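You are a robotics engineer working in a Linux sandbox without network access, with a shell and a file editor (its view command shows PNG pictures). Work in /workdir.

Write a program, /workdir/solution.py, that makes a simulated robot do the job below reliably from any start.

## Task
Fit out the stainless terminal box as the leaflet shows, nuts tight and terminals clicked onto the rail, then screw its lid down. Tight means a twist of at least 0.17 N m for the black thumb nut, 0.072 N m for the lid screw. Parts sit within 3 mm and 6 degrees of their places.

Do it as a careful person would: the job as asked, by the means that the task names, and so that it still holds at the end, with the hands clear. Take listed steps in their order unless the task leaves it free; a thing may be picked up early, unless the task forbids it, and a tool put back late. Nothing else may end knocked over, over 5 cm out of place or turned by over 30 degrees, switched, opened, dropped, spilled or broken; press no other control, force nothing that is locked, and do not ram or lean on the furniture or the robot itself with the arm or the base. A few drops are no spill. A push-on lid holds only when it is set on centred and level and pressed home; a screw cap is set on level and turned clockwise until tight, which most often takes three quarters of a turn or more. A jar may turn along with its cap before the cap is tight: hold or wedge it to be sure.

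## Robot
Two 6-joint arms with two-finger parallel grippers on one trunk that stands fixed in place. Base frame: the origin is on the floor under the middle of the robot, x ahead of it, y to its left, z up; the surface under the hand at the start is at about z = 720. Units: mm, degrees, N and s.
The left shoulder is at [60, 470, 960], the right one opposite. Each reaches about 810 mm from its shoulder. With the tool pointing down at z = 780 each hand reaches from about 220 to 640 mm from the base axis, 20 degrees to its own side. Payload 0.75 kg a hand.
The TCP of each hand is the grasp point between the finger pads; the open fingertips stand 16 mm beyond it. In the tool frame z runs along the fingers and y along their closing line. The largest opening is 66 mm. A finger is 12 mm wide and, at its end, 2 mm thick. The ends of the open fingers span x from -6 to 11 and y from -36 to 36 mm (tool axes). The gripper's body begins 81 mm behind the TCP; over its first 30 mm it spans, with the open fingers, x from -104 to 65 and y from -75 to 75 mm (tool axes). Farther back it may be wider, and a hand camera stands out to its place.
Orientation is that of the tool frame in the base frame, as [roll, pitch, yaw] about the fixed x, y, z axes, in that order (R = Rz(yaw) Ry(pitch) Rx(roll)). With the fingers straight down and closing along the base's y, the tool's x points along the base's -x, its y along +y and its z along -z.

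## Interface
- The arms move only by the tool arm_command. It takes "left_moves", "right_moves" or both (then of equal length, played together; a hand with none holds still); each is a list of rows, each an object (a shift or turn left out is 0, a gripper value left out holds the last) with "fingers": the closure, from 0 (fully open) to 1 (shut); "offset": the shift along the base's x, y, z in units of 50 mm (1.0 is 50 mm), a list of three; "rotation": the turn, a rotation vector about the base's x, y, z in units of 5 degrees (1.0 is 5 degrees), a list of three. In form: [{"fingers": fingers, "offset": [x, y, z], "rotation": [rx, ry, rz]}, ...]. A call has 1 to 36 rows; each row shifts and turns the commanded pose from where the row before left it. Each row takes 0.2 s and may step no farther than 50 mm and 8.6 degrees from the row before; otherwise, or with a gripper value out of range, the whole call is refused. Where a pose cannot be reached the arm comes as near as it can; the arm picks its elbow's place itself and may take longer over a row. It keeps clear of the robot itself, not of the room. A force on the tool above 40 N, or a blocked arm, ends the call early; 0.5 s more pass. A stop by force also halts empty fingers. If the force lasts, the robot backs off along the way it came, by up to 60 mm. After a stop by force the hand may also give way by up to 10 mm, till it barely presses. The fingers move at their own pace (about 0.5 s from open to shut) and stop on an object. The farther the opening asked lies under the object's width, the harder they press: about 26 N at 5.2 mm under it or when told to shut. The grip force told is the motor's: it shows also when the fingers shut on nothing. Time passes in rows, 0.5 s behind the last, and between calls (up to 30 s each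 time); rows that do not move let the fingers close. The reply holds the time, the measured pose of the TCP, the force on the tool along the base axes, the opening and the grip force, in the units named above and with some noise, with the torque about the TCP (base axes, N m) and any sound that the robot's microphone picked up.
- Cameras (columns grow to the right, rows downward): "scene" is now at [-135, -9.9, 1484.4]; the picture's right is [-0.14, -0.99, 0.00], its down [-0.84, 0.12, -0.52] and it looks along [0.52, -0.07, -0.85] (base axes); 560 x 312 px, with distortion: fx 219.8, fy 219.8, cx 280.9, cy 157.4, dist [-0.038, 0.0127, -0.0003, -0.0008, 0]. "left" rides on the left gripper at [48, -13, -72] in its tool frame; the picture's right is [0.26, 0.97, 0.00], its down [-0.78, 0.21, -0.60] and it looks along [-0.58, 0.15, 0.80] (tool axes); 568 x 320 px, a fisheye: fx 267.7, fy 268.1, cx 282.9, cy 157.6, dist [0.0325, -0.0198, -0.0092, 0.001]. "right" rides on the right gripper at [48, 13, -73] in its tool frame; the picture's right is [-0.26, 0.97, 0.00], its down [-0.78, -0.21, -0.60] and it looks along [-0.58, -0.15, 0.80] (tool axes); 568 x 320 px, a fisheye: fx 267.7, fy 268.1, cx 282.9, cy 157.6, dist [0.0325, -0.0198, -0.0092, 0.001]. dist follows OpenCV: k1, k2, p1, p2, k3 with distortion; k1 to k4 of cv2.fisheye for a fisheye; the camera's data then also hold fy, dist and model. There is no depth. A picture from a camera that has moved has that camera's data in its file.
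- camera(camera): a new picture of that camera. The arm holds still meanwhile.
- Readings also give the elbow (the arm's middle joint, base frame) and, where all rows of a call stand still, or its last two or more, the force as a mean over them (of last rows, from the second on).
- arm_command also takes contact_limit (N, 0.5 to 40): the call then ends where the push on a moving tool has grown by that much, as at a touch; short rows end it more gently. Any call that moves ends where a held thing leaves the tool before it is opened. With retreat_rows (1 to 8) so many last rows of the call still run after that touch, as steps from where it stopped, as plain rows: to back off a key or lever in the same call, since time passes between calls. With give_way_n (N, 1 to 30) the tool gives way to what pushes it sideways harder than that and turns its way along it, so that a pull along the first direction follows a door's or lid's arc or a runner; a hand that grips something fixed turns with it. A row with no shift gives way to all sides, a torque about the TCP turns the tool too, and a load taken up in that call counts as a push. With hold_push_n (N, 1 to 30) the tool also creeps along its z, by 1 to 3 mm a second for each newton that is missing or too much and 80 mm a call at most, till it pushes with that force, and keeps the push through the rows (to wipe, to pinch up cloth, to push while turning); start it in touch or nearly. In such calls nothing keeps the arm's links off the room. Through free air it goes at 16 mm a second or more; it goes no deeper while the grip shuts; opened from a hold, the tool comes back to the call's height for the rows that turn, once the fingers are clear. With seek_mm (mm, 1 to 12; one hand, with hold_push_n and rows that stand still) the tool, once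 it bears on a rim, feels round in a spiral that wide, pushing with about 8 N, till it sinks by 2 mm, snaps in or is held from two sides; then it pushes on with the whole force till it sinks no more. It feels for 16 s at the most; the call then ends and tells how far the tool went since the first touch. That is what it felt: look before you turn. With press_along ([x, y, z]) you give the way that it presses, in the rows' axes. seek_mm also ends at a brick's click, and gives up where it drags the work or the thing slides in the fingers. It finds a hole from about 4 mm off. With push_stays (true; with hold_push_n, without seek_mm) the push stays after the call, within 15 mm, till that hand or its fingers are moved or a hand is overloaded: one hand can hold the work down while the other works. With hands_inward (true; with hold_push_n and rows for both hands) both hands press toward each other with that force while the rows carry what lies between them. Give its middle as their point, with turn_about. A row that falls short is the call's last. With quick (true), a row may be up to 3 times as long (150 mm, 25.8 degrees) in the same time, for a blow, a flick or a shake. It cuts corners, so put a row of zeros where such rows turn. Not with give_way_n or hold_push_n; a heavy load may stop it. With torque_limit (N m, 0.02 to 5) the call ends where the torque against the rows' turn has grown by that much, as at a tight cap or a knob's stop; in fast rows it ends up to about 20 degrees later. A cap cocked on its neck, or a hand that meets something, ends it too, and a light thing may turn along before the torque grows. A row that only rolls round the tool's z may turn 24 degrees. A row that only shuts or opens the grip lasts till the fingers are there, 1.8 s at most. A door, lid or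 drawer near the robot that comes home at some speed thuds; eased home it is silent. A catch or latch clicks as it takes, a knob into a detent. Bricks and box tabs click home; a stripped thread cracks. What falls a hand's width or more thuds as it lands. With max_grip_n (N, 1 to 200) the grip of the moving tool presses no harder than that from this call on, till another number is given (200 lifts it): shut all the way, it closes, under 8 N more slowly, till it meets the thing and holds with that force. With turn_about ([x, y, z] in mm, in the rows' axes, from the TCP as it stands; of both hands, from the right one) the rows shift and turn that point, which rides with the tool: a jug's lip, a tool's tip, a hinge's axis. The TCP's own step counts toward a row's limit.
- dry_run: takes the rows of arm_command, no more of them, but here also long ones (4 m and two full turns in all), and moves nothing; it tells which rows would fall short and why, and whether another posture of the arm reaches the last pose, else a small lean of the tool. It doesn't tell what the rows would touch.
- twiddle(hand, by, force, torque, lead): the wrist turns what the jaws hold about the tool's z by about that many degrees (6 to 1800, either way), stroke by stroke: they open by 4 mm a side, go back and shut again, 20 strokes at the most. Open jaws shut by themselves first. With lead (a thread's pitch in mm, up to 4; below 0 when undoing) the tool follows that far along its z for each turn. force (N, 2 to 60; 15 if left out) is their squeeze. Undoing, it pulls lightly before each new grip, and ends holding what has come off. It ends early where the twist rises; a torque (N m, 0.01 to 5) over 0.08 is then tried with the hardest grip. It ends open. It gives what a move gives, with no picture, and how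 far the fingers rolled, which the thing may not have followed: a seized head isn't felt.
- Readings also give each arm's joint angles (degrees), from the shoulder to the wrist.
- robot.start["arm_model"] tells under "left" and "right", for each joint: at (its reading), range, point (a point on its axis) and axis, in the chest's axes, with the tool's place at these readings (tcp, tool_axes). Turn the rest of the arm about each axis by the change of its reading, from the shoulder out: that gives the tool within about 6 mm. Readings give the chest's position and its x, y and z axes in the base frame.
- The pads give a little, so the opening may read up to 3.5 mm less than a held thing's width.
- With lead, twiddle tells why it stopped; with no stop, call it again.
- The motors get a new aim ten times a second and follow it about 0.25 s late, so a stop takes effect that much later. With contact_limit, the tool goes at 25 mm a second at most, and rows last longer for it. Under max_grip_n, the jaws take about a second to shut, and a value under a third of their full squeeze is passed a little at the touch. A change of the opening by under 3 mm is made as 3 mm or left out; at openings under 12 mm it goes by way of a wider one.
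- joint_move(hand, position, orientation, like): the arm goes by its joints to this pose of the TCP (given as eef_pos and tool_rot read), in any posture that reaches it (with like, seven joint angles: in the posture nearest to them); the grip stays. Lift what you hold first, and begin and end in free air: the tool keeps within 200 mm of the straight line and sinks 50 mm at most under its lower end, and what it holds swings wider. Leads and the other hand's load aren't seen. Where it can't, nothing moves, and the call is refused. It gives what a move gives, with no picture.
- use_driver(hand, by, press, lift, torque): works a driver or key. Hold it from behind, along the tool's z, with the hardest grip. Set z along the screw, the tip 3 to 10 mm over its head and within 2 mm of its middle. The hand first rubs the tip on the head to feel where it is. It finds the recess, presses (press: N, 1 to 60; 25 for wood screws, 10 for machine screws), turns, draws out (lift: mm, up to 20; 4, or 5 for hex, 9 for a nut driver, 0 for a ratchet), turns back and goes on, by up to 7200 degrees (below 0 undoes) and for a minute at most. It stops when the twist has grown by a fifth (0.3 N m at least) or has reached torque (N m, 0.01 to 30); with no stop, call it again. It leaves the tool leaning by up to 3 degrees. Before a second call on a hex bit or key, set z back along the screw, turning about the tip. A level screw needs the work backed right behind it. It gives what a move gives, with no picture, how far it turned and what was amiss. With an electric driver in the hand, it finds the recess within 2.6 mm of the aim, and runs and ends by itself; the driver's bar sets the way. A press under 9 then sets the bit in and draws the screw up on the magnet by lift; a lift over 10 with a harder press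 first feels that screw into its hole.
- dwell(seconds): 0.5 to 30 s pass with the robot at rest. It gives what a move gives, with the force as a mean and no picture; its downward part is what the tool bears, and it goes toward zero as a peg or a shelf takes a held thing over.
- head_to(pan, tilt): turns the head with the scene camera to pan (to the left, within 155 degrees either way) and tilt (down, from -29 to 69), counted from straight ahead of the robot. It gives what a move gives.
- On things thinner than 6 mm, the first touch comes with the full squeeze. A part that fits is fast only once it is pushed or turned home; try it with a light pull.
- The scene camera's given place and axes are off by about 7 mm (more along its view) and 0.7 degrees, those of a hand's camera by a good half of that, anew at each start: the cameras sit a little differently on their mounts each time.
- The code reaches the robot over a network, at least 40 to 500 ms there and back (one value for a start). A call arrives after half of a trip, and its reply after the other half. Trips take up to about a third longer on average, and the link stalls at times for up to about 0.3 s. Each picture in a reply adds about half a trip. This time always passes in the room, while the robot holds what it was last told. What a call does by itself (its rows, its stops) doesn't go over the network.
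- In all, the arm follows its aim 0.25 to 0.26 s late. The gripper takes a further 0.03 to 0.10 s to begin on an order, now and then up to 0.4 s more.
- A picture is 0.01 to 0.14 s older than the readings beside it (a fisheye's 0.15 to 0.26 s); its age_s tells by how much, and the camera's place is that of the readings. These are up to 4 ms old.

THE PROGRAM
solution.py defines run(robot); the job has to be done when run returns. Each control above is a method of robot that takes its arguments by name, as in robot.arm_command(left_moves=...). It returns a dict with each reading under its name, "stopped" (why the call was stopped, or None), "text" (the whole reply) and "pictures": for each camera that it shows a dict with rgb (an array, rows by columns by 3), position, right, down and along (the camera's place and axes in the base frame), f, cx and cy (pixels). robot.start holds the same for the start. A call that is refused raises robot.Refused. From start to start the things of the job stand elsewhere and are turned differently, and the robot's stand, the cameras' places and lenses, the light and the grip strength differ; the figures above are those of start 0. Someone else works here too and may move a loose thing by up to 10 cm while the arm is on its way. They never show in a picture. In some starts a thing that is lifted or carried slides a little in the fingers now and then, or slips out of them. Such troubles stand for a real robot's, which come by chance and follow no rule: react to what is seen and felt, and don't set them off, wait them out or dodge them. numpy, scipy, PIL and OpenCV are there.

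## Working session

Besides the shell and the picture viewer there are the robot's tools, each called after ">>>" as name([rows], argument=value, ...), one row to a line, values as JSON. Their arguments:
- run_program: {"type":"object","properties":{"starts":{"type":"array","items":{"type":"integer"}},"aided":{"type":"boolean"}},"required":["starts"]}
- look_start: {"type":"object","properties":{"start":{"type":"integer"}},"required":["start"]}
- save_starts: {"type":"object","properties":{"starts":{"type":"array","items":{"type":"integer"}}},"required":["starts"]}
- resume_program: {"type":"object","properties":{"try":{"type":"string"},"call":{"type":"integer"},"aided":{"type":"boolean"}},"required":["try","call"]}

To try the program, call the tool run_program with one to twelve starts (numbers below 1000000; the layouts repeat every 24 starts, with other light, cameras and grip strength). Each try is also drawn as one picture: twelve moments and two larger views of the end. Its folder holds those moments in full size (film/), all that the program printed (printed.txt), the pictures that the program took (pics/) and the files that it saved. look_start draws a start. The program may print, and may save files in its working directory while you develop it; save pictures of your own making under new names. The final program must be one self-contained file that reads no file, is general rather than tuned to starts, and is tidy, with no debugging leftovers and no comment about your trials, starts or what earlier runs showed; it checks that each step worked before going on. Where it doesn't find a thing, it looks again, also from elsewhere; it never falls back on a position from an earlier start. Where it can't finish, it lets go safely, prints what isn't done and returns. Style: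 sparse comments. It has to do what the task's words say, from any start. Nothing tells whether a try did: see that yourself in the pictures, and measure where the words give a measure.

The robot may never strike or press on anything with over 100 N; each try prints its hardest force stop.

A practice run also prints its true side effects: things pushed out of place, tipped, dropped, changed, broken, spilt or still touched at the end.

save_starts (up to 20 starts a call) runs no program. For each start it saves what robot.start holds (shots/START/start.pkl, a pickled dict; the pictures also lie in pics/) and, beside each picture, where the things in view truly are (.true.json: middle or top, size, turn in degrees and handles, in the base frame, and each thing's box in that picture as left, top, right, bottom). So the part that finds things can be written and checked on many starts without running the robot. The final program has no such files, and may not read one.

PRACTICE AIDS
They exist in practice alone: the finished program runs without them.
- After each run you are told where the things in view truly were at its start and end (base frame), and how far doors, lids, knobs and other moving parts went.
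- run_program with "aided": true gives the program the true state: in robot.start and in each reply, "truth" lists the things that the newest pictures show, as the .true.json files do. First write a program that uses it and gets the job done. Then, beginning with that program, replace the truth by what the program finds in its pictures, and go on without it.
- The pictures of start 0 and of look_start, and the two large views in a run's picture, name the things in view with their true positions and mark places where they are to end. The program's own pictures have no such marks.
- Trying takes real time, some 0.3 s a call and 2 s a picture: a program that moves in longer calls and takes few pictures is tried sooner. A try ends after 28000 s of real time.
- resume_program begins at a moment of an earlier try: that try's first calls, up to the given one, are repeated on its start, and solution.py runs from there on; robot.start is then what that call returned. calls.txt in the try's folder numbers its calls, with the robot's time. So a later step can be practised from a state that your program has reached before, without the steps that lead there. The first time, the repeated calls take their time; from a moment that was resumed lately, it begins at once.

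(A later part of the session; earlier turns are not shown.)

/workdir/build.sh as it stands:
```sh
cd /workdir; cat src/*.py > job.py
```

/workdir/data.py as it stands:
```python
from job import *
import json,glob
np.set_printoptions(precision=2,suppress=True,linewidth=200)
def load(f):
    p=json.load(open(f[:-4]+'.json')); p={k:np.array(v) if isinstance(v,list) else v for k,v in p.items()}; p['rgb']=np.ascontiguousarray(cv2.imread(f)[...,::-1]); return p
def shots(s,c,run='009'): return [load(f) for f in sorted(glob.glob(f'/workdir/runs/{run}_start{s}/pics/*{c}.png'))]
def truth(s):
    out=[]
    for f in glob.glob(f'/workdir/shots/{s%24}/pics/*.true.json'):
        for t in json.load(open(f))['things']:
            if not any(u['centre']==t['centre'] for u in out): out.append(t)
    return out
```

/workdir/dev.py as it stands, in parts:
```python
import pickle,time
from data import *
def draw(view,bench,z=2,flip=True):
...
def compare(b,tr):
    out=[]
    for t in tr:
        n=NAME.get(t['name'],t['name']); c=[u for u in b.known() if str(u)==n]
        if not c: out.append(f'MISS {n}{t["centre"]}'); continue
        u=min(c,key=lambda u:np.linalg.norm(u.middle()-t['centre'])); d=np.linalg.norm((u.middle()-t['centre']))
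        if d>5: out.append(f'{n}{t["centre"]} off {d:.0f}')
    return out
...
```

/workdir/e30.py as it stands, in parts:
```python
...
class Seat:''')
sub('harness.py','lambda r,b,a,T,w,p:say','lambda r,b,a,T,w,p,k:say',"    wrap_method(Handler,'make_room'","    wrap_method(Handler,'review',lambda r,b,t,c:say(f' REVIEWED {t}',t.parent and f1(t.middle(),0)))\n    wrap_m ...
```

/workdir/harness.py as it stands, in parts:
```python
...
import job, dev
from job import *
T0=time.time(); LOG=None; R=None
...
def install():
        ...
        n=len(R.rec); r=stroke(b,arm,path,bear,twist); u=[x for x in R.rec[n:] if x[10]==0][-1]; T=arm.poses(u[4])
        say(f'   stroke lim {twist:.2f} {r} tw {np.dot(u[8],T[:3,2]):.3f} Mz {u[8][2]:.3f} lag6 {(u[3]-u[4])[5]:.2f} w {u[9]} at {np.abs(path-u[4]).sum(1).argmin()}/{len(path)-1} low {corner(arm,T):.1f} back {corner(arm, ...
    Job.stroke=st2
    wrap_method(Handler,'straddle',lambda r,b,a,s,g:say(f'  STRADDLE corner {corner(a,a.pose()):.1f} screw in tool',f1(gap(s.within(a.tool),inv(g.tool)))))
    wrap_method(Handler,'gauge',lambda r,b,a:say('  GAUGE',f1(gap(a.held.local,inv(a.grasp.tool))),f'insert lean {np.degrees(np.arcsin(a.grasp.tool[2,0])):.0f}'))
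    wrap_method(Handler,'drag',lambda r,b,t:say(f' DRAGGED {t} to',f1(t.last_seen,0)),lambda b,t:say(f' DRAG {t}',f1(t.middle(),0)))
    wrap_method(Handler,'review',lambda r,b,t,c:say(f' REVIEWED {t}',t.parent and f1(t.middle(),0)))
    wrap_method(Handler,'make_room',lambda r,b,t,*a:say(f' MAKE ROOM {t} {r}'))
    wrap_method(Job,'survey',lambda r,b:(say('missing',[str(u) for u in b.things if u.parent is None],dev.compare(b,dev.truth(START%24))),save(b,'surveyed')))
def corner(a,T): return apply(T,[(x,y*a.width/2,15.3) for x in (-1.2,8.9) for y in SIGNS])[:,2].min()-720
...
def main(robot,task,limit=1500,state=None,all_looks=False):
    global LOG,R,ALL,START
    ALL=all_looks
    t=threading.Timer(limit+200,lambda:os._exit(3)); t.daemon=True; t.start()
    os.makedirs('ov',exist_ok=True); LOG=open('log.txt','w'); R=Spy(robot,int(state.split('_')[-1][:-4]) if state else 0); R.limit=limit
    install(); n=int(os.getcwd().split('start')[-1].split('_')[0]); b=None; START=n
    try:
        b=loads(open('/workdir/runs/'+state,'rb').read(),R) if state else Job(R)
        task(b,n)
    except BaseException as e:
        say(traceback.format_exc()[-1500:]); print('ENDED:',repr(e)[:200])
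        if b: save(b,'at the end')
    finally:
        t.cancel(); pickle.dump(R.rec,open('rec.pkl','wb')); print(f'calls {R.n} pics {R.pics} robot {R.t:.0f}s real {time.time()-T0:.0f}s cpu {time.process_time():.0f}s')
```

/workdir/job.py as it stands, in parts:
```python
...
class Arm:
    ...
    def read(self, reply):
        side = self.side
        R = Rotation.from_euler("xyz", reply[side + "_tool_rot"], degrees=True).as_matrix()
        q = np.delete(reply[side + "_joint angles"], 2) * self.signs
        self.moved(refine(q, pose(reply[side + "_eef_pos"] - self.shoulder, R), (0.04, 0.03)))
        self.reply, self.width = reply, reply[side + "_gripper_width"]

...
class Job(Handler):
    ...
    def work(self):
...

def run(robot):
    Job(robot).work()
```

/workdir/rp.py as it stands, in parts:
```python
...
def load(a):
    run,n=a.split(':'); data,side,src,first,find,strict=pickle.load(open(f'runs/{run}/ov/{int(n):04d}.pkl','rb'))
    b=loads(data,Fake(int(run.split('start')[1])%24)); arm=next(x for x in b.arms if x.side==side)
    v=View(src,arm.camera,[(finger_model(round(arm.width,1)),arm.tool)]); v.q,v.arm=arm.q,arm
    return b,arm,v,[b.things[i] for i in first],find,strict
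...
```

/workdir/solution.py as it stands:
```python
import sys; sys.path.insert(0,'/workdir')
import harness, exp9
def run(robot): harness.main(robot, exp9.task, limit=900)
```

```bash
cd /workdir && grep -l "TROUBLE in lift_clear" runs/02*/log.txt; f=$(grep -l "TROUBLE in lift_clear" runs/02*/log.txt | head -1); n=$(grep -n "TROUBLE in lift_clear" $f | head -1 | cut -d: -f1); sed -n "$((n-22)),$((n+14))p" $f | cut -c1-200; for s in 50 53 56 61 67; do echo == $s; grep -B6 -A8 "TEXT arm_command.*left the tool" runs/021_start$s/log.txt | grep -v "TRUE\|   line\|settle\|TROUBLE\|anchor\|jaws" | cut -c1-150 | head -24; done
```

```text
runs/021_start53/log.txt
runs/021_start54/log.txt
runs/021_start56/log.txt
846 1644    settle True [-0.9 0.2 -0.6 -0.9 -0.2 0.4]
847 1645    line [0.3 -0.6 0.0 -0.2 -0.1 0.1]
847 1645    settle True [0.3 -0.6 1.0 -0.2 -0.1 0.1]
848 1645   TRUE ing plate [514 50 739] y-90 t0 | inal rail [515 49 749] y-90 t0 | thumb nut [515 127 748] y173 t0 | thumb nut [514 -27 748] y128 t0 |  terminal [516 101 759] y90 t0 |  terminal [515 88
848 1645   look l 0.4s box 0.99/5/111 grey  0.94/1/148 mount 0.94/12/147 rail 0.97/1/108 grey  0.96/0/101 grey  0.82/1/91 green 0.92/1/103 cable 0.91/1/209 inhand [-0.0 -0.1 -1.5 0.3 0.1 0.1]
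849 1646    settle True [0.3 -0.6 2.0 -0.1 -0.0 0.0]
851 1648   lower to 1.5: True h 0.8 [1.0 -4.4 0.8 -0.3 -0.1 0.1]
851 1648   lower to 0.5: True h 0.8 [1.0 -4.4 0.8 -0.3 -0.1 0.1]
853 1650    settle False [0.5 -2.9 0.4 -0.1 0.3 -0.3]
854 1650   TRUE ing plate [513 50 739] y-90 t0 | inal rail [515 50 749] y-90 t0 | thumb nut [514 128 748] y173 t0 | thumb nut [514 -26 748] y128 t0 |  terminal [515 102 759] y90 t0 |  terminal [515 89
854 1650   look l 0.5s box 0.76/17/103 grey  0.95/2/103 mount 0.81/11/137 rail 0.70/9/92 grey  0.64/17/101 grey  0.99/45/101 green! 0.40/16/102 cable 0.89/19/158 inhand [0.3 -0.1 -1.3 0.1 0.8 0.1]
856 1652    settle False [0.9 -3.0 -0.2 -0.3 0.7 -0.2]
857 1652   TRUE ing plate [513 50 739] y-90 t0 | inal rail [515 50 749] y-90 t0 | thumb nut [514 128 748] y173 t0 | thumb nut [514 -26 748] y128 t0 |  terminal [515 102 759] y90 t0 |  terminal [515 89
857 1652   look l 0.4s box 0.81/16/102 grey  0.93/1/107 mount 0.82/4/129 rail 0.96/5/92 grey  0.64/3/101 grey  0.97/23/101 green! 0.52/4/101 cable 0.88/1/155 inhand [0.2 -0.1 -1.3 0.1 0.7 0.1]
859 1655    settle False [1.0 -3.2 -0.3 -0.0 0.5 -0.4]
860 1655   TRUE ing plate [513 50 739] y-90 t0 | inal rail [515 50 749] y-90 t0 | thumb nut [514 128 748] y173 t0 | thumb nut [514 -26 748] y128 t0 |  terminal [515 102 759] y90 t0 |  terminal [515 89
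860 1655   look l 0.4s box 0.93/8/104 grey  0.96/1/104 mount 0.95/4/129 rail 0.87/2/92 grey  0.63/4/100 grey  0.97/3/98 green! 0.47/7/101 cable 0.89/2/156 inhand [0.3 -0.1 -1.2 0.1 0.9 0.1]
862 1657    settle False [1.2 -3.2 -0.3 -0.2 0.6 -0.7]
863 1657   TRUE ing plate [513 50 739] y-90 t0 | inal rail [515 50 749] y-90 t0 | thumb nut [514 128 748] y173 t0 | thumb nut [514 -26 748] y128 t0 |  terminal [515 102 759] y90 t0 |  terminal [515 89
863 1657   look l 0.4s box 0.83/11/102 grey  0.94/1/108 mount 0.92/4/128 rail 0.95/3/92 grey  0.64/1/101 grey  0.98/6/99 green! 0.51/3/101 cable 0.89/1/152 inhand [0.3 -0.1 -1.2 0.1 0.8 0.1]
863 1657 TROUBLE in fit_terminal : the grey terminal does not click onto the rail
864 1660   TEXT arm_command stopped in row 5 (left hand): the force on the tool passed its limit at 40 N (the readings are from after the stop); the commanded pose is now the measured one heard: pop /
864 1660 TROUBLE in lift_clear : stopped in row 5 (left hand): the force on the tool passed its limit at 40 N (the readings are from after the stop); the commanded pose is now the measured one
866 1662    anchor True
867 1663    jaws 0.0 -> 46.9 33.1N
867 1663  SET [360 131 720] lean 40
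868 1667   go l [-34 31 117 -77 33 -53] [-0.6 1.3 -0.6 -0.0 0.3 0.4]
869 1667   TRUE ing plate [513 50 739] y-90 t0 | inal rail [515 50 749] y-90 t0 | thumb nut [514 128 748] y173 t0 | thumb nut [514 -26 748] y128 t0 |  terminal [515 102 759] y90 t0 |  terminal [515 89
869 1667   look l 0.3s grey  0.95/1/149 box 0.94/3/52 rail 0.77/3/32 inhand [0.0 -0.1 -1.5 0.2 0.1 0.1]
870 1668    line [-0.7 0.6 0.1 0.2 0.1 0.2]
870 1668    settle True [-0.7 0.6 0.1 0.2 0.1 0.2]
871 1669    line [0.7 -0.5 2.0 -0.1 -0.2 0.2]
872 1670    jaws 59.0 -> 58.7 0.1N
873 1672    line [-0.7 -0.1 1.7 -0.2 -0.2 0.1]
874 1672   TRUE ing plate [513 50 739] y-90 t0 | inal rail [515 50 749] y-90 t0 | thumb nut [514 128 748] y173 t0 | thumb nut [514 -26 748] y128 t0 |  terminal [515 102 759] y90 t0 |  terminal [515 89
874 1672   look l 0.6s fing 1.00/0/169 grey  0.94/5/158 box 0.80/6/98 
874 1672 STEP fit_terminal 3
== 50
59 197   TEXT arm_command stopped in row 9 (right hand): the held thing left the tool; the commanded pose is now the measured one stopped in row 9 (ri
63 202 STEP free_screws
63 202  SWEEP lid screw [190 -459 723]
64 229   go r [71 51 48 -27 60 -116] [0.2 0.5 0.3 0.2 0.1 0.3]
65 229   look r 4.1s fing 0.98/1/170 box 0.74/3/121 lid 0.85/1/153 rail 0.91/1/71 mount 0.96/1/327 +mounting plate[306 171 730] 
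--
1295 2700    stroke lim 0.00 (True, False) tw -0.090 Mz 0.100 lag6 0.48 w 8.0 at 16/16 low 77.8 back 79.3
1301 2716    stroke lim 0.03 (True, False) tw -0.049 Mz 0.070 lag6 0.43 w 7.6 at 16/16 low 77.8 back 79.0
1306 2732    stroke lim 0.03 (True, False) tw -0.100 Mz 0.110 lag6 0.54 w 7.6 at 16/16 low 77.9 back 79.0
1311 2742   TEXT arm_command stopped in row 11 (left hand): the held thing left the tool; the commanded pose is now the measured one stopped in row 11
1314 2748    stroke lim 0.03 (False, False) tw 0.016 Mz -0.040 lag6 44.00 w 0.0 at 11/16 low 78.8 back 79.1
1315 2748   look l 0.1s lid 0.74/21/65 
1318 2762    stroke lim 0.03 (True, False) tw -0.139 Mz 0.150 lag6 0.79 w 7.4 at 16/16 low 78.4 back 78.4
== 53
1706 3217    stroke lim 0.03 (False, False) tw -0.001 Mz -0.020 lag6 26.51 w 6.3 at 10/13 low 77.3 back 81.2
1707 3217   look r 0.4s box 0.98/2/20 lid 0.69/12/205 
1710 3223   TEXT arm_command stopped in row 8 (right hand): the held thing left the tool; the commanded pose is now the measured one stopped in row 8 
1713 3228    stroke lim 0.03 (False, False) tw 0.005 Mz 0.010 lag6 53.02 w 0.0 at 7/13 low 80.0 back 82.0
1714 3228   look r 0.4s box 0.49/1/18 lid 0.73/12/209 
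1718 3234   TEXT arm_command stopped in row 2 (right hand): the torque grew by the amount asked; the commanded pose is now the measured one stopped in
== 56
210 665   TEXT arm_command stopped in row 15 (left hand): the held thing left the tool; the commanded pose is now the measured one stopped in row 15 (
214 670 STEP fit_plate
215 673   go l [-32 28 88 -27 83 -47] [-0.5 1.2 -0.8 0.1 0.1 0.0]
216 673   look l 3.1s fing 0.99/3/170 box 0.69/0/261 lid 0.76/2/305 rail! 0.24/1/157 rail 0.81/4/190 mount 0.55/8/305 +mounting plate[372 177 730] 
216 673  PICK mounting plate [372 177 730] left cost 14.2 lean -0 w 12 final False square True
--
227 692  SET [363 250 720] lean 0
228 695   TEXT arm_command stopped in row 6 (left hand): the held thing left the tool; the commanded pose is now the measured one stopped in row 6 (le
232 700 STEP fit_plate
233 702   go l [-52 26 95 -2 78 1] [0.0 0.4 0.1 -0.1 0.1 0.0]
234 702   look l 4.6s fing 0.98/3/169 box 0.81/2/358 lid 0.77/3/196 rail 0.90/0/248 lid s! 0.40/1/46 lid s 0.68/1/41 mount 0.75/9/288 +mounting plate[
234 702  PICK mounting plate [370 178 730] left cost 14.2 lean -0 w 12 final False square True
== 61
356 853    stroke lim 0.00 (True, False) tw 0.079 Mz 0.050 lag6 0.70 w 21.7 at 3/3 low 36.6 back 38.2
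358 857    stroke lim 0.00 (True, False) tw 0.037 Mz 0.050 lag6 0.60 w 21.7 at 3/3 low 38.1 back 37.1
360 862    stroke lim 0.00 (True, False) tw 0.022 Mz 0.080 lag6 1.20 w 21.3 at 3/3 low 37.0 back 37.4
361 864   TEXT arm_command stopped in row 4 (right hand): the held thing left the tool; the commanded pose is now the measured one stopped in row 4 (r
364 869    stroke lim 0.00 (False, False) tw -0.012 Mz -0.010 lag6 0.16 w 0.0 at 3/3 low 43.6 back 38.9
365 869   look r 0.2s fing 0.76/1/166 box 0.99/5/85 rail 0.72/10/125 mount 0.65/5/70 
370 877    stroke lim 0.00 (False, False) tw 0.002 Mz 0.030 lag6 0.68 w 0.0 at 3/3 low 43.4 back 37.8
--
384 906    stroke lim 0.00 (True, False) tw -0.032 Mz 0.120 lag6 0.41 w 21.3 at 3/3 low 36.9 back 37.4
386 910    stroke lim 0.00 (True, False) tw 0.030 Mz 0.040 lag6 0.73 w 21.7 at 3/3 low 37.5 back 36.9
388 914    stroke lim 0.00 (True, False) tw 0.046 Mz 0.030 lag6 0.92 w 21.3 at 3/3 low 37.1 back 37.5
389 917   TEXT arm_command stopped in row 4 (right hand): the held thing left the tool; the commanded pose is now the measured one stopped in row 4 (r
392 921    stroke lim 0.00 (False, False) tw 0.001 Mz -0.020 lag6 0.62 w 0.0 at 3/3 low 43.2 back 37.6
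393 921   look r 0.3s fing 0.77/1/166 box 0.95/4/84 rail 0.45/12/135 mount 0.67/7/75 
395 927    stroke lim 0.00 (True, False) tw 0.074 Mz 0.050 lag6 0.30 w 21.3 at 3/3 low 37.5 back 37.8
--
438 1020    stroke lim 0.00 (True, False) tw -0.036 Mz 0.100 lag6 0.02 w 21.3 at 3/3 low 38.6 back 37.5
440 1024    stroke lim 0.00 (False, False) tw -0.009 Mz 0.070 lag6 0.19 w 0.0 at 3/3 low 42.1 back 38.0
441 1024   look r 0.2s fing 0.80/1/166 box 0.98/4/90 rail 0.40/12/130 mount 0.65/4/73 
442 1027   TEXT arm_command stopped in row 2 (right hand): the held thing left the tool; the commanded pose is now the measured one stopped in row 2 (
445 1031    stroke lim 0.00 (False, False) tw -0.004 Mz -0.040 lag6 14.94 w 0.0 at 1/3 low 42.7 back 36.6
446 1031   look r 0.2s fing 0.76/1/166 box 0.96/4/81 rail 0.67/13/132 mount 0.63/5/71 
449 1037    stroke lim 0.00 (False, False) tw 0.003 Mz 0.020 lag6 0.85 w 0.0 at 3/3 low 42.0 back 38.3
--
== 67
1182 2420   glance lid s! 0.10/0/64
1182 2420   STRADDLE corner 5.3 screw in tool [-0.8 -5.8 4.0 -0.1 -0.4 -0.4]
1184 2422  SET [374 -201 724] lean -2
1185 2425   TEXT arm_command stopped in row 5 (right hand): the held thing left the tool; the commanded pose is now the measured one stopped in row 5 
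1189 2429 STEP start_screw (108, 63)
1190 2434   go r [40 33 103 -5 73 28] [-0.7 -1.0 -1.0 0.0 0.2 -0.1]
1191 2434   look r 0.3s fing 1.00/0/168 drive 0.79/1/44 
```

```bash
cd /workdir && cat > mkself.py <<'E'
# builds a one-file solution.py: job.py with the logging harness round it
import re,sys
job=open('job.py').read()
dev=open('dev.py').read().replace('from data import *','from job import *')
h=open('harness.py').read().replace(",dev.compare(b,dev.truth(START%24))","")
h=h.replace("open('/workdir/runs/'+state,'rb').read()","b''").replace("n=int(os.getcwd().split('start')[-1].split('_')[0]);","n=0;")
dev=re.sub(r"class Fake:.*?\nNAME=","NAME=",dev,flags=re.S)
out="import sys, types\n"
for name,src in (('job',job),('dev',dev),('harness',h)):
    out+=f"m = sys.modules[{name!r}] = types.ModuleType({name!r})\nexec(compile({src!r}, {name!r}, 'exec'), m.__dict__)\n"
out+=f"\ndef run(robot):\n    sys.modules['harness'].main(robot, lambda b, n: b.work(), limit={sys.argv[1]})\n"
open('solution.py','w').write(out)
E
sh build.sh; python mkself.py 6400; mkdir -p /tmp/iso && cp solution.py /tmp/iso && cd /tmp/iso && python - <<'E'
import pickle, solution
class R:
    start=pickle.load(open('/workdir/shots/1/start.pkl','rb')); Refused=KeyError
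    def arm_command(s,**k): raise SystemExit('first call reached')
solution.run(R())
E
tail -3 /tmp/iso/log.txt; grep -c "workdir" /workdir/solution.py; cp -r /workdir/src /workdir/src_023
```

```text
ENDED: SystemExit('first call reached')
calls 1 pics 0 robot 0s real 0s cpu 3s
SystemExit: first call reached

1 0 STATE 1 at the end
0
```

>>> run_program(starts=[97,99,100,103,105,107,108,110,113,114,116,119])

```text
start 97: the program ran to its end; ended at 1142 s after 463 calls; force stops 0; side effects: none; picture: runs/023_start97/film.png
truly, at the start (base frame, mm): mounting plate middle [406.0, 303.0, 730.0], turned 36.0 degrees; terminal rail middle [285.0, 67.0, 737.0], turned -78.0 degrees; cable entry middle [597.0, -536.0, 737.0], turned -126.0 degrees; cable entry middle [472.0, -371.0, 737.0], turned 47.0 degrees; stainless lid middle [635.0, 275.0, 738.0], turned 78.0 degrees; black thumb nut middle [316.0, -240.0, 734.0], turned -135.0 degrees; black thumb nut middle [355.0, -139.0, 734.0], turned 68.0 degrees; green terminal middle [483.0, -568.0, 726.0], turned -73.0 degrees; grey terminal middle [310.0, -369.0, 726.0], turned 21.0 degrees; grey terminal middle [279.0, -445.0, 726.0], turned -130.0 degrees; grey terminal middle [386.0, -360.0, 726.0], turned -166.0 degrees; blue terminal middle [262.0, -135.0, 726.0], turned -48.0 degrees; blue terminal middle [331.0, -598.0, 726.0], turned 27.0 degrees; fuse terminal middle [464.0, -287.0, 726.0], turned -163.0 degrees; green terminal middle [255.0, -279.0, 726.0], turned -167.0 degrees; end stop middle [710.0, -394.0, 726.0], turned -116.0 degrees
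truly, at the end (base frame, mm): mounting plate middle [465.0, -100.0, 739.0], turned -90.0 degrees; terminal rail middle [464.0, -102.0, 749.0], turned -90.0 degrees; cable entry middle [597.0, -536.0, 737.0], turned -126.0 degrees; cable entry middle [472.0, -371.0, 737.0], turned 47.0 degrees; stainless lid middle [635.0, 275.0, 738.0], turned 78.0 degrees; black thumb nut middle [464.0, -24.0, 748.0], turned 78.0 degrees; black thumb nut middle [355.0, -139.0, 734.0], turned 68.0 degrees; green terminal middle [483.0, -568.0, 726.0], turned -73.0 degrees; grey terminal middle [310.0, -369.0, 726.0], turned 21.0 degrees; grey terminal middle [279.0, -445.0, 726.0], turned -130.0 degrees; grey terminal middle [386.0, -360.0, 726.0], turned -166.0 degrees; blue terminal middle [262.0, -135.0, 726.0], turned -48.0 degrees; blue terminal middle [331.0, -598.0, 726.0], turned 27.0 degrees; fuse terminal middle [464.0, -287.0, 726.0], turned -163.0 degrees; green terminal middle [255.0, -279.0, 726.0], turned -167.0 degrees; end stop middle [710.0, -394.0, 726.0], turned -116.0 degrees
the fingers do not get hold of the thumb nut
the fingers do not get hold of the thumb nut
the fingers do not get hold of the thumb nut
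the fingers do not get hold of the thumb nut
the fingers do not get hold of the thumb nut
the fingers do not get hold of the thumb nut
the fingers do not get hold of the thumb nut
the fingers do not get hold of the thumb nut
Not done: thumb nut 1, thumb nut 2, terminal 1 (green), terminal 2 (grey), terminal 3 (grey), terminal 4 (grey), terminal 5 (blue), terminal 6 (blue), terminal 7 (red), terminal 8 (green), terminal 9 (white), cable entry 1, cable entry 2, the lid, lid screw 1, lid screw 2, lid screw 3, lid screw 4, tightening lid screw 1, tightening lid screw 2, tightening lid screw 3, tightening lid screw 4
calls 463 pics 83 robot 1142s real 1535s cpu 146s

start 99: the program ran to its end; ended at 4047 s after 1880 calls; force stops 0; side effects: none; picture: runs/023_start99/film.png
truly, at the start (base frame, mm): mounting plate middle [331.0, 423.0, 730.0], turned -75.0 degrees; terminal rail middle [276.0, 200.0, 737.0], turned -112.0 degrees; cable entry middle [283.0, 23.0, 737.0], turned 86.0 degrees; cable entry middle [247.0, -92.0, 737.0], turned -9.0 degrees; stainless lid middle [529.0, 371.0, 738.0], turned -84.0 degrees; black thumb nut middle [358.0, -75.0, 734.0], turned -103.0 degrees; black thumb nut middle [354.0, -193.0, 734.0], turned -152.0 degrees; green terminal middle [625.0, -268.0, 726.0], turned -31.0 degrees; grey terminal middle [472.0, -266.0, 726.0], turned 119.0 degrees; grey terminal middle [392.0, -258.0, 726.0], turned -72.0 degrees; grey terminal middle [621.0, -137.0, 726.0], turned 115.0 degrees; blue terminal middle [345.0, 3.0, 726.0], turned 163.0 degrees; blue terminal middle [466.0, -149.0, 726.0], turned -80.0 degrees; fuse terminal middle [578.0, -388.0, 726.0], turned 68.0 degrees; green terminal middle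 [529.0, -297.0, 736.0], turned -163.0 degrees; end stop middle [265.0, -227.0, 726.0], turned -108.0 degrees
truly, at the end (base frame, mm): cable entry middle [389.0, 96.0, 777.0], turned -90.0 degrees; cable entry middle [388.0, 6.0, 777.0], turned -90.0 degrees; stainless lid middle [464.0, 51.0, 804.0], turned -90.0 degrees; lid screw middle [527.0, -57.0, 790.0], turned -80.0 degrees; lid screw middle [401.0, 159.0, 790.0], turned -33.0 degrees; yellow cross screwdriver middle [470.0, -334.0, 828.0], turned 4.0 degrees
stopped in row 4 (left hand): the held thing left the tool; the commanded pose is now the measured one
stopped in row 4 (left hand): the held thing left the tool; the commanded pose is now the measured one
the lid screw lies badly in the fingers
the lid screw lies badly in the fingers
the lid screw lies badly in the fingers
the lid screw lies badly in the fingers
the lid screw does not go in
the fingers missed the lid screw
The box is fitted out and closed.
calls 1880 pics 281 robot 4047s real 5801s cpu 480s

start 100: the program ran to its end; ended at 2677 s after 1168 calls; force stops 0; side effects: none; picture: runs/023_start100/film.png
truly, at the start (base frame, mm): mounting plate middle [286.0, 254.0, 730.0], turned -101.0 degrees; terminal rail middle [284.0, 43.0, 737.0], turned 116.0 degrees; cable entry middle [395.0, -266.0, 737.0], turned -155.0 degrees; cable entry middle [503.0, -260.0, 737.0], turned 33.0 degrees; stainless lid middle [552.0, 427.0, 738.0], turned 168.0 degrees; black thumb nut middle [241.0, -102.0, 734.0], turned 12.0 degrees; black thumb nut middle [412.0, 232.0, 734.0], turned 113.0 degrees; green terminal middle [504.0, -435.0, 726.0], turned 141.0 degrees; grey terminal middle [254.0, -351.0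, 726.0], turned 22.0 degrees; grey terminal middle [242.0, -192.0, 726.0], turned 146.0 degrees; grey terminal middle [630.0, -246.0, 726.0], turned 39.0 degrees; blue terminal middle [414.0, -183.0, 726.0], turned 47.0 degrees; blue terminal middle [691.0, -348.0, 726.0], turned -98.0 degrees; fuse terminal middle [319.0, -157.0, 726.0], turned 74.0 degrees; green terminal middle [411.0, -469.0, 726.0], turned -11.0 degrees; end stop middle [311.0, -95.0, 726.0], turned -114.0 degrees
truly, at the end (base frame, mm): mounting plate middle [464.0, 50.0, 739.0], turned -90.0 degrees; terminal rail middle [464.0, 50.0, 749.0], turned -90.0 degrees; cable entry middle [389.0, 95.0, 777.0], turned -90.0 degrees; cable entry middle [300.0, 2.0, 739.0], turned -108.0 degrees; stainless lid middle [552.0, 427.0, 738.0], turned 168.0 degrees; black thumb nut middle [464.0, -27.0, 748.0], turned -118.0 degrees; black thumb nut middle [465.0, 127.0, 748.0], turned -19.0 degrees; green terminal middle [464.0, 13.0, 759.0], turned -90.0 degrees; grey terminal middle [464.0, 90.0, 759.0], turned 90.0 degrees; grey terminal middle [464.0, 77.0, 759.0], turned 90.0 degrees; grey terminal middle [464.0, 64.0, 759.0], turned -90.0 degrees; blue terminal middle [464.0, 51.0, 759.0], turned 90.0 degrees; blue terminal middle [464.0, 38.0, 759.0], turned -90.0 degrees; fuse terminal middle [464.0, 26.0, 759.0], turned -90.0 degrees; green terminal middle [464.0, 102.0, 759.0], turned -90.0 degrees; end stop middle [464.0, 0.0, 759.0], turned -90.0 degrees
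stopped in row 1 (left hand): the held thing left the tool; the commanded pose is now the measured one
stopped in row 21 (right hand): the held thing left the tool; the commanded pose is now the measured one
the grey terminal does not click onto the rail
stopped in row 15 (right hand): the held thing left the tool; the commanded pose is now the measured one
stopped in row 29 (right hand): the held thing left the tool; the commanded pose is now the measured one
the cable entry cannot be brought to its place
the cable entry cannot be brought to its place
the cable entry cannot be brought to its place
the cable entry cannot be brought to its place
the cable entry cannot be brought to its place
the cable entry cannot be brought to its place
the cable entry cannot be brought to its place
Not done: cable entry 2, the lid, lid screw 1, lid screw 2, lid screw 3, lid screw 4, tightening lid screw 1, tightening lid screw 2, tightening lid screw 3, tightening lid screw 4
calls 1168 pics 202 robot 2677s real 3548s cpu 395s

start 103: the program ran to its end; ended at 3829 s after 1583 calls; force stops 0; side effects: none; picture: runs/023_start103/film.png
truly, at the start (base frame, mm): mounting plate middle [305.0, 346.0, 730.0], turned -85.0 degrees; terminal rail middle [292.0, 102.0, 737.0], turned -86.0 degrees; cable entry middle [392.0, -132.0, 737.0], turned 109.0 degrees; cable entry middle [321.0, -187.0, 737.0], turned -94.0 degrees; stainless lid middle [496.0, 368.0, 738.0], turned -72.0 degrees; black thumb nut middle [332.0, -115.0, 734.0], turned 53.0 degrees; black thumb nut middle [355.0, 160.0, 734.0], turned 146.0 degrees; green terminal middle [709.0, -310.0, 726.0], turned 172.0 degrees; grey terminal middle [353.0, -249.0, 726.0], turned -88.0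 degrees; grey terminal middle [253.0, -55.0, 726.0], turned -36.0 degrees; grey terminal middle [426.0, -439.0, 726.0], turned 75.0 degrees; blue terminal middle [595.0, -35.0, 726.0], turned -133.0 degrees; blue terminal middle [291.0, -355.0, 726.0], turned 30.0 degrees; fuse terminal middle [223.0, -141.0, 726.0], turned 10.0 degrees; green terminal middle [368.0, -326.0, 726.0], turned 120.0 degrees; end stop middle [601.0, 99.0, 726.0], turned 24.0 degrees
truly, at the end (base frame, mm): cable entry middle [388.0, 6.0, 777.0], turned -90.0 degrees; cable entry middle [389.0, 96.0, 777.0], turned -90.0 degrees; stainless lid middle [465.0, 51.0, 804.0], turned -90.0 degrees; lid screw middle [402.0, 159.0, 790.0], turned -130.0 degrees; lid screw middle [527.0, -57.0, 790.0], turned 111.0 degrees; lid screw middle [528.0, 159.0, 790.0], turned 56.0 degrees; lid screw middle [401.0, -57.0, 790.0], turned -81.0 degrees; yellow cross screwdriver middle [470.0, -334.0, 828.0], turned 4.0 degrees
The box is fitted out and closed.
calls 1583 pics 209 robot 3829s real 5297s cpu 361s

start 105: the program ran to its end; ended at 3617 s after 1612 calls; force stops 0; side effects: none; picture: runs/023_start105/film.png
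truly, at the start (base frame, mm): mounting plate middle [331.0, 216.0, 730.0], turned 80.0 degrees; terminal rail middle [279.0, 3.0, 737.0], turned -89.0 degrees; cable entry middle [469.0, -242.0, 737.0], turned -37.0 degrees; cable entry middle [342.0, -57.0, 737.0], turned -148.0 degrees; stainless lid middle [585.0, 340.0, 738.0], turned -15.0 degrees; black thumb nut middle [238.0, -223.0, 734.0], turned 19.0 degrees; black thumb nut middle [275.0, -157.0, 734.0], turned -99.0 degrees; green terminal middle [465.0, -314.0, 726.0], turned -44.0 degrees; grey terminal middle [373.0, -431.0, 726.0], turned -79.0 degrees; grey terminal middle [381.0, -620.0, 726.0], turned -22.0 degrees; grey terminal middle [518.0, -538.0, 726.0], turned 128.0 degrees; blue terminal middle [398.0, -541.0, 726.0], turned -94.0 degrees; blue terminal middle [626.0, -347.0, 726.0], turned 138.0 degrees; fuse terminal middle [353.0, -355.0, 726.0], turned 129.0 degrees; green terminal middle [265.0, -294.0, 726.0], turned 161.0 degrees; end stop middle [342.0, -244.0, 726.0], turned 51.0 degrees
truly, at the end (base frame, mm): cable entry middle [389.0, -5.0, 777.0], turned -90.0 degrees; cable entry middle [389.0, -95.0, 777.0], turned -90.0 degrees; stainless lid middle [465.0, -50.0, 804.0], turned -90.0 degrees; lid screw middle [528.0, 58.0, 790.0], turned -165.0 degrees; lid screw middle [402.0, 58.0, 790.0], turned -131.0 degrees; yellow cross screwdriver middle [470.0, -434.0, 828.0], turned 4.0 degrees
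the fingers do not get hold of the lid screw
The box is fitted out and closed.
calls 1612 pics 246 robot 3617s real 5502s cpu 403s

start 107: the program ran to its end; ended at 3120 s after 1465 calls; force stops 0; side effects: none; picture: runs/023_start107/film.png
truly, at the start (base frame, mm): mounting plate middle [307.0, 349.0, 730.0], turned -107.0 degrees; terminal rail middle [276.0, 124.0, 737.0], turned -77.0 degrees; cable entry middle [480.0, -324.0, 737.0], turned -92.0 degrees; cable entry middle [334.0, -154.0, 737.0], turned -112.0 degrees; stainless lid middle [582.0, 413.0, 738.0], turned 80.0 degrees; black thumb nut middle [345.0, -431.0, 734.0], turned -57.0 degrees; black thumb nut middle [411.0, 154.0, 734.0], turned -80.0 degrees; green terminal middle [661.0, -269.0, 726.0], turned -19.0 degrees; grey terminal middle [265.0, -38.0, 726.0], turned 124.0 degrees; grey terminal middle [392.0, -167.0, 726.0], turned 44.0 degrees; grey terminal middle [293.0, -265.0, 726.0], turned -143.0 degrees; blue terminal middle [339.0, -41.0, 726.0], turned -172.0 degrees; blue terminal middle [513.0, -167.0, 726.0], turned 152.0 degrees; fuse terminal middle [261.0, -153.0, 726.0], turned -67.0 degrees; green terminal middle [310.0, -366.0, 726.0], turned -21.0 degrees; end stop middle [384.0, -246.0, 726.0], turned 82.0 degrees
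truly, at the end (base frame, mm): cable entry middle [388.0, -45.0, 777.0], turned -90.0 degrees; cable entry middle [388.0, 45.0, 777.0], turned -90.0 degrees; stainless lid middle [465.0, -1.0, 804.0], turned 90.0 degrees; lid screw middle [527.0, 108.0, 790.0], turned 106.0 degrees; lid screw middle [401.0, 108.0, 790.0], turned 170.0 degrees; yellow cross screwdriver middle [470.0, -384.0, 828.0], turned 4.0 degrees
stopped in row 18 (right hand): the held thing left the tool; the commanded pose is now the measured one
The box is fitted out and closed.
calls 1465 pics 213 robot 3120s real 4791s cpu 363s

start 108: the program ran to its end; ended at 3496 s after 1556 calls; force stops 0; side effects: none; picture: runs/023_start108/film.png
truly, at the start (base frame, mm): mounting plate middle [329.0, 343.0, 730.0], turned -98.0 degrees; terminal rail middle [321.0, 117.0, 737.0], turned 77.0 degrees; cable entry middle [612.0, -222.0, 737.0], turned 154.0 degrees; cable entry middle [246.0, -25.0, 737.0], turned -157.0 degrees; stainless lid middle [545.0, 442.0, 738.0], turned 109.0 degrees; black thumb nut middle [282.0, -212.0, 734.0], turned -123.0 degrees; black thumb nut middle [565.0, -281.0, 734.0], turned -29.0 degrees; green terminal middle [330.0, -279.0, 726.0], turned 92.0 degrees; grey terminal middle [253.0, -422.0, 726.0], turned 165.0 degrees; grey terminal middle [604.0, -73.0, 726.0], turned 160.0 degrees; grey terminal middle [687.0, -253.0, 726.0], turned 107.0 degrees; blue terminal middle [314.0, -21.0, 726.0], turned -37.0 degrees; blue terminal middle [462.0, -199.0, 726.0], turned 37.0 degrees; fuse terminal middle [492.0, -459.0, 726.0], turned 44.0 degrees; green terminal middle [381.0, -147.0, 726.0], turned 111.0 degrees; end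 stop middle [588.0, -156.0, 726.0], turned -157.0 degrees
truly, at the end (base frame, mm): cable entry middle [388.0, 95.0, 777.0], turned -90.0 degrees; cable entry middle [388.0, 5.0, 777.0], turned -90.0 degrees; stainless lid middle [464.0, 49.0, 804.0], turned -90.0 degrees; lid screw middle [401.0, 157.0, 790.0], turned -155.0 degrees; lid screw middle [527.0, 158.0, 790.0], turned 102.0 degrees; yellow cross screwdriver middle [470.0, -334.0, 828.0], turned 4.0 degrees
the fingers do not get hold of the lid screw
The box is fitted out and closed.
calls 1556 pics 199 robot 3496s real 5230s cpu 325s

start 110: the program ran to its end; ended at 3203 s after 1657 calls; force stops 0; side effects: none; picture: runs/023_start110/film.png
truly, at the start (base frame, mm): mounting plate middle [269.0, 423.0, 730.0], turned 97.0 degrees; terminal rail middle [285.0, 45.0, 737.0], turned -90.0 degrees; cable entry middle [327.0, -187.0, 737.0], turned 102.0 degrees; cable entry middle [286.0, -113.0, 737.0], turned 94.0 degrees; stainless lid middle [502.0, 427.0, 738.0], turned -6.0 degrees; black thumb nut middle [338.0, -9.0, 734.0], turned -177.0 degrees; black thumb nut middle [241.0, -172.0, 734.0], turned -112.0 degrees; green terminal middle [608.0, -194.0, 726.0], turned -118.0 degrees; grey terminal middle [598.0, -353.0, 726.0], turned -33.0 degrees; grey terminal middle [334.0, -265.0, 726.0], turned 0.0 degrees; grey terminal middle [275.0, -378.0, 726.0], turned -95.0 degrees; blue terminal middle [441.0, 166.0, 726.0], turned -159.0 degrees; blue terminal middle [607.0, -281.0, 726.0], turned 8.0 degrees; fuse terminal middle [237.0, -23.0, 726.0], turned 5.0 degrees; green terminal middle [368.0, -547.0, 726.0], turned 83.0 degrees; end stop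 middle [438.0, -196.0, 726.0], turned 91.0 degrees
truly, at the end (base frame, mm): cable entry middle [388.0, 46.0, 777.0], turned -90.0 degrees; cable entry middle [388.0, -45.0, 777.0], turned -90.0 degrees; stainless lid middle [464.0, 0.0, 804.0], turned 90.0 degrees; lid screw middle [402.0, 108.0, 790.0], turned 94.0 degrees; lid screw middle [528.0, 108.0, 790.0], turned 33.0 degrees; lid screw middle [527.0, -108.0, 790.0], turned -116.0 degrees; yellow cross screwdriver middle [470.0, -384.0, 828.0], turned 4.0 degrees
The box is fitted out and closed.
calls 1657 pics 205 robot 3202s real 5081s cpu 350s

start 113: the program ran to its end; ended at 736 s after 271 calls; force stops 0; side effects: none; picture: runs/023_start113/film.png
truly, at the start (base frame, mm): mounting plate middle [268.0, 255.0, 730.0], turned -91.0 degrees; terminal rail middle [199.0, -31.0, 737.0], turned -84.0 degrees; cable entry middle [559.0, -200.0, 737.0], turned 70.0 degrees; cable entry middle [273.0, -55.0, 737.0], turned -16.0 degrees; stainless lid middle [488.0, 415.0, 738.0], turned -76.0 degrees; black thumb nut middle [558.0, -35.0, 734.0], turned 53.0 degrees; black thumb nut middle [212.0, 116.0, 734.0], turned 95.0 degrees; green terminal middle [376.0, -297.0, 726.0], turned 48.0 degrees; grey terminal middle [379.0, -439.0, 726.0], turned 81.0 degrees; grey terminal middle [269.0, -314.0, 726.0], turned -90.0 degrees; grey terminal middle [431.0, -171.0, 726.0], turned -26.0 degrees; blue terminal middle [267.0, -244.0, 726.0], turned 177.0 degrees; blue terminal middle [664.0, -270.0, 726.0], turned -69.0 degrees; fuse terminal middle [596.0, -362.0, 726.0], turned -81.0 degrees; green terminal middle [334.0, -181.0, 726.0], turned 2.0 degrees;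 end stop middle [424.0, -504.0, 726.0], turned 84.0 degrees
truly, at the end (base frame, mm): mounting plate middle [414.0, 1.0, 739.0], turned -90.0 degrees; terminal rail middle [357.0, 206.0, 774.0], turned 108.0 degrees; cable entry middle [559.0, -200.0, 737.0], turned 70.0 degrees; cable entry middle [273.0, -55.0, 737.0], turned -16.0 degrees; stainless lid middle [488.0, 415.0, 738.0], turned -76.0 degrees; black thumb nut middle [558.0, -35.0, 734.0], turned 53.0 degrees; black thumb nut middle [212.0, 116.0, 734.0], turned 95.0 degrees; green terminal middle [376.0, -297.0, 726.0], turned 48.0 degrees; grey terminal middle [379.0, -439.0, 726.0], turned 81.0 degrees; grey terminal middle [269.0, -314.0, 726.0], turned -90.0 degrees; grey terminal middle [431.0, -171.0, 726.0], turned -26.0 degrees; blue terminal middle [267.0, -244.0, 726.0], turned 177.0 degrees; blue terminal middle [664.0, -270.0, 726.0], turned -69.0 degrees; fuse terminal middle [596.0, -362.0, 726.0], turned -81.0 degrees; green terminal middle [334.0, -181.0, 726.0], turned 2.0 degrees; end stop middle [424.0, -504.0, 726.0], turned 84.0 degrees
stopped in row 1 (left hand): the held thing left the tool; the commanded pose is now the measured one
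stopped in row 12 (left hand): the held thing left the tool; the commanded pose is now the measured one
the fingers missed the rail
the fingers missed the rail
the fingers missed the rail
the fingers missed the rail
the fingers missed the rail
the fingers missed the rail
Not done: the rail, thumb nut 1, thumb nut 2, terminal 1 (green), terminal 2 (grey), terminal 3 (grey), terminal 4 (grey), terminal 5 (blue), terminal 6 (blue), terminal 7 (red), terminal 8 (green), terminal 9 (white), cable entry 1, cable entry 2, the lid, lid screw 1, lid screw 2, lid screw 3, lid screw 4, tightening lid screw 1, tightening lid screw 2, tightening lid screw 3, tightening lid screw 4
calls 271 pics 85 robot 736s real 1058s cpu 226s

start 114: the program ran to its end; ended at 3703 s after 1528 calls; force stops 0; side effects: none; picture: runs/023_start114/film.png
truly, at the start (base frame, mm): mounting plate middle [311.0, 327.0, 730.0], turned 110.0 degrees; terminal rail middle [312.0, 93.0, 737.0], turned -86.0 degrees; cable entry middle [602.0, -293.0, 737.0], turned -129.0 degrees; cable entry middle [240.0, -397.0, 737.0], turned -51.0 degrees; stainless lid middle [552.0, 378.0, 738.0], turned -7.0 degrees; black thumb nut middle [459.0, -165.0, 734.0], turned 110.0 degrees; black thumb nut middle [258.0, -529.0, 734.0], turned 1.0 degrees; green terminal middle [334.0, -323.0, 726.0], turned 51.0 degrees; grey terminal middle [619.0, -218.0, 726.0], turned -5.0 degrees; grey terminal middle [409.0, -419.0, 726.0], turned -159.0 degrees; grey terminal middle [356.0, -222.0, 726.0], turned -141.0 degrees; blue terminal middle [341.0, -101.0, 726.0], turned -158.0 degrees; blue terminal middle [327.0, -488.0, 726.0], turned 34.0 degrees; fuse terminal middle [339.0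, -399.0, 726.0], turned -145.0 degrees; green terminal middle [687.0, -349.0, 726.0], turned 82.0 degrees; end stop middle [273.0, -234.0, 726.0], turned 59.0 degrees
truly, at the end (base frame, mm): cable entry middle [389.0, 46.0, 777.0], turned -90.0 degrees; cable entry middle [389.0, -44.0, 777.0], turned -90.0 degrees; stainless lid middle [464.0, 1.0, 804.0], turned 90.0 degrees; lid screw middle [528.0, -107.0, 790.0], turned -78.0 degrees; lid screw middle [402.0, -107.0, 790.0], turned -53.0 degrees; lid screw middle [402.0, 109.0, 790.0], turned -121.0 degrees; lid screw middle [528.0, 109.0, 790.0], turned 74.0 degrees; yellow cross screwdriver middle [470.0, -384.0, 828.0], turned 4.0 degrees
The box is fitted out and closed.
calls 1528 pics 208 robot 3703s real 5093s cpu 346s

start 116: the program ran to its end; ended at 3522 s after 1625 calls; force stops 0; side effects: none; picture: runs/023_start116/film.png
truly, at the start (base frame, mm): mounting plate middle [295.0, 271.0, 730.0], turned -83.0 degrees; terminal rail middle [241.0, 57.0, 737.0], turned -90.0 degrees; cable entry middle [277.0, -213.0, 737.0], turned 159.0 degrees; cable entry middle [620.0, -63.0, 737.0], turned -108.0 degrees; stainless lid middle [517.0, 427.0, 738.0], turned 72.0 degrees; black thumb nut middle [619.0, -147.0, 734.0], turned -94.0 degrees; black thumb nut middle [294.0, -162.0, 734.0], turned 160.0 degrees; green terminal middle [375.0, -297.0, 726.0], turned 21.0 degrees; grey terminal middle [410.0, -168.0, 726.0], turned -119.0 degrees; grey terminal middle [291.0, -290.0, 726.0], turned -37.0 degrees; grey terminal middle [227.0, -429.0, 726.0], turned 13.0 degrees; blue terminal middle [353.0, -537.0, 726.0], turned 171.0 degrees; blue terminal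 middle [319.0, 12.0, 726.0], turned -148.0 degrees; fuse terminal middle [484.0, -219.0, 726.0], turned -92.0 degrees; green terminal middle [280.0, -384.0, 726.0], turned 11.0 degrees; end stop middle [300.0, -64.0, 726.0], turned -158.0 degrees
truly, at the end (base frame, mm): cable entry middle [388.0, 45.0, 777.0], turned -90.0 degrees; cable entry middle [388.0, -45.0, 777.0], turned -90.0 degrees; stainless lid middle [464.0, 0.0, 804.0], turned 90.0 degrees; lid screw middle [401.0, 108.0, 790.0], turned -162.0 degrees; lid screw middle [527.0, 108.0, 790.0], turned 83.0 degrees; yellow cross screwdriver middle [470.0, -384.0, 828.0], turned 4.0 degrees
a pose is out of reach
the fingers missed the cable entry
The box is fitted out and closed.
calls 1625 pics 250 robot 3522s real 5444s cpu 404s

start 119: the program ran to its end; ended at 4464 s after 1890 calls; force stops 0; side effects: none; picture: runs/023_start119/film.png
truly, at the start (base frame, mm): mounting plate middle [409.0, 221.0, 730.0], turned -108.0 degrees; terminal rail middle [348.0, 11.0, 737.0], turned -59.0 degrees; cable entry middle [442.0, -324.0, 737.0], turned -90.0 degrees; cable entry middle [718.0, -448.0, 737.0], turned -136.0 degrees; stainless lid middle [651.0, 298.0, 738.0], turned -8.0 degrees; black thumb nut middle [372.0, -344.0, 734.0], turned -67.0 degrees; black thumb nut middle [657.0, -298.0, 734.0], turned -65.0 degrees; green terminal middle [404.0, -131.0, 726.0], turned 5.0 degrees; grey terminal middle [500.0, -285.0, 726.0], turned 121.0 degrees; grey terminal middle [399.0, -404.0, 726.0], turned -166.0 degrees; grey terminal middle [304.0, -635.0, 726.0], turned -22.0 degrees; blue terminal middle [510.0, -429.0, 726.0], turned 113.0 degrees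; blue terminal middle [303.0, -259.0, 726.0], turned -105.0 degrees; fuse terminal middle [353.0, -517.0, 726.0], turned 97.0 degrees; green terminal middle [385.0, -219.0, 726.0], turned 174.0 degrees; end stop middle [610.0, -511.0, 726.0], turned -143.0 degrees
truly, at the end (base frame, mm): cable entry middle [439.0, -54.0, 777.0], turned -90.0 degrees; cable entry middle [439.0, -144.0, 777.0], turned -90.0 degrees; stainless lid middle [515.0, -99.0, 804.0], turned -90.0 degrees; lid screw middle [452.0, 9.0, 790.0], turned -17.0 degrees; yellow cross screwdriver middle [520.0, -484.0, 828.0], turned 4.0 degrees
stopped in row 1 (right hand): the held thing left the tool; the commanded pose is now the measured one
stopped in row 1 (right hand): the held thing left the tool; the commanded pose is now the measured one
the fingers do not get hold of the thumb nut
the fingers do not get hold of the thumb nut
The box is fitted out and closed.
calls 1890 pics 279 robot 4464s real 6330s cpu 431s
```

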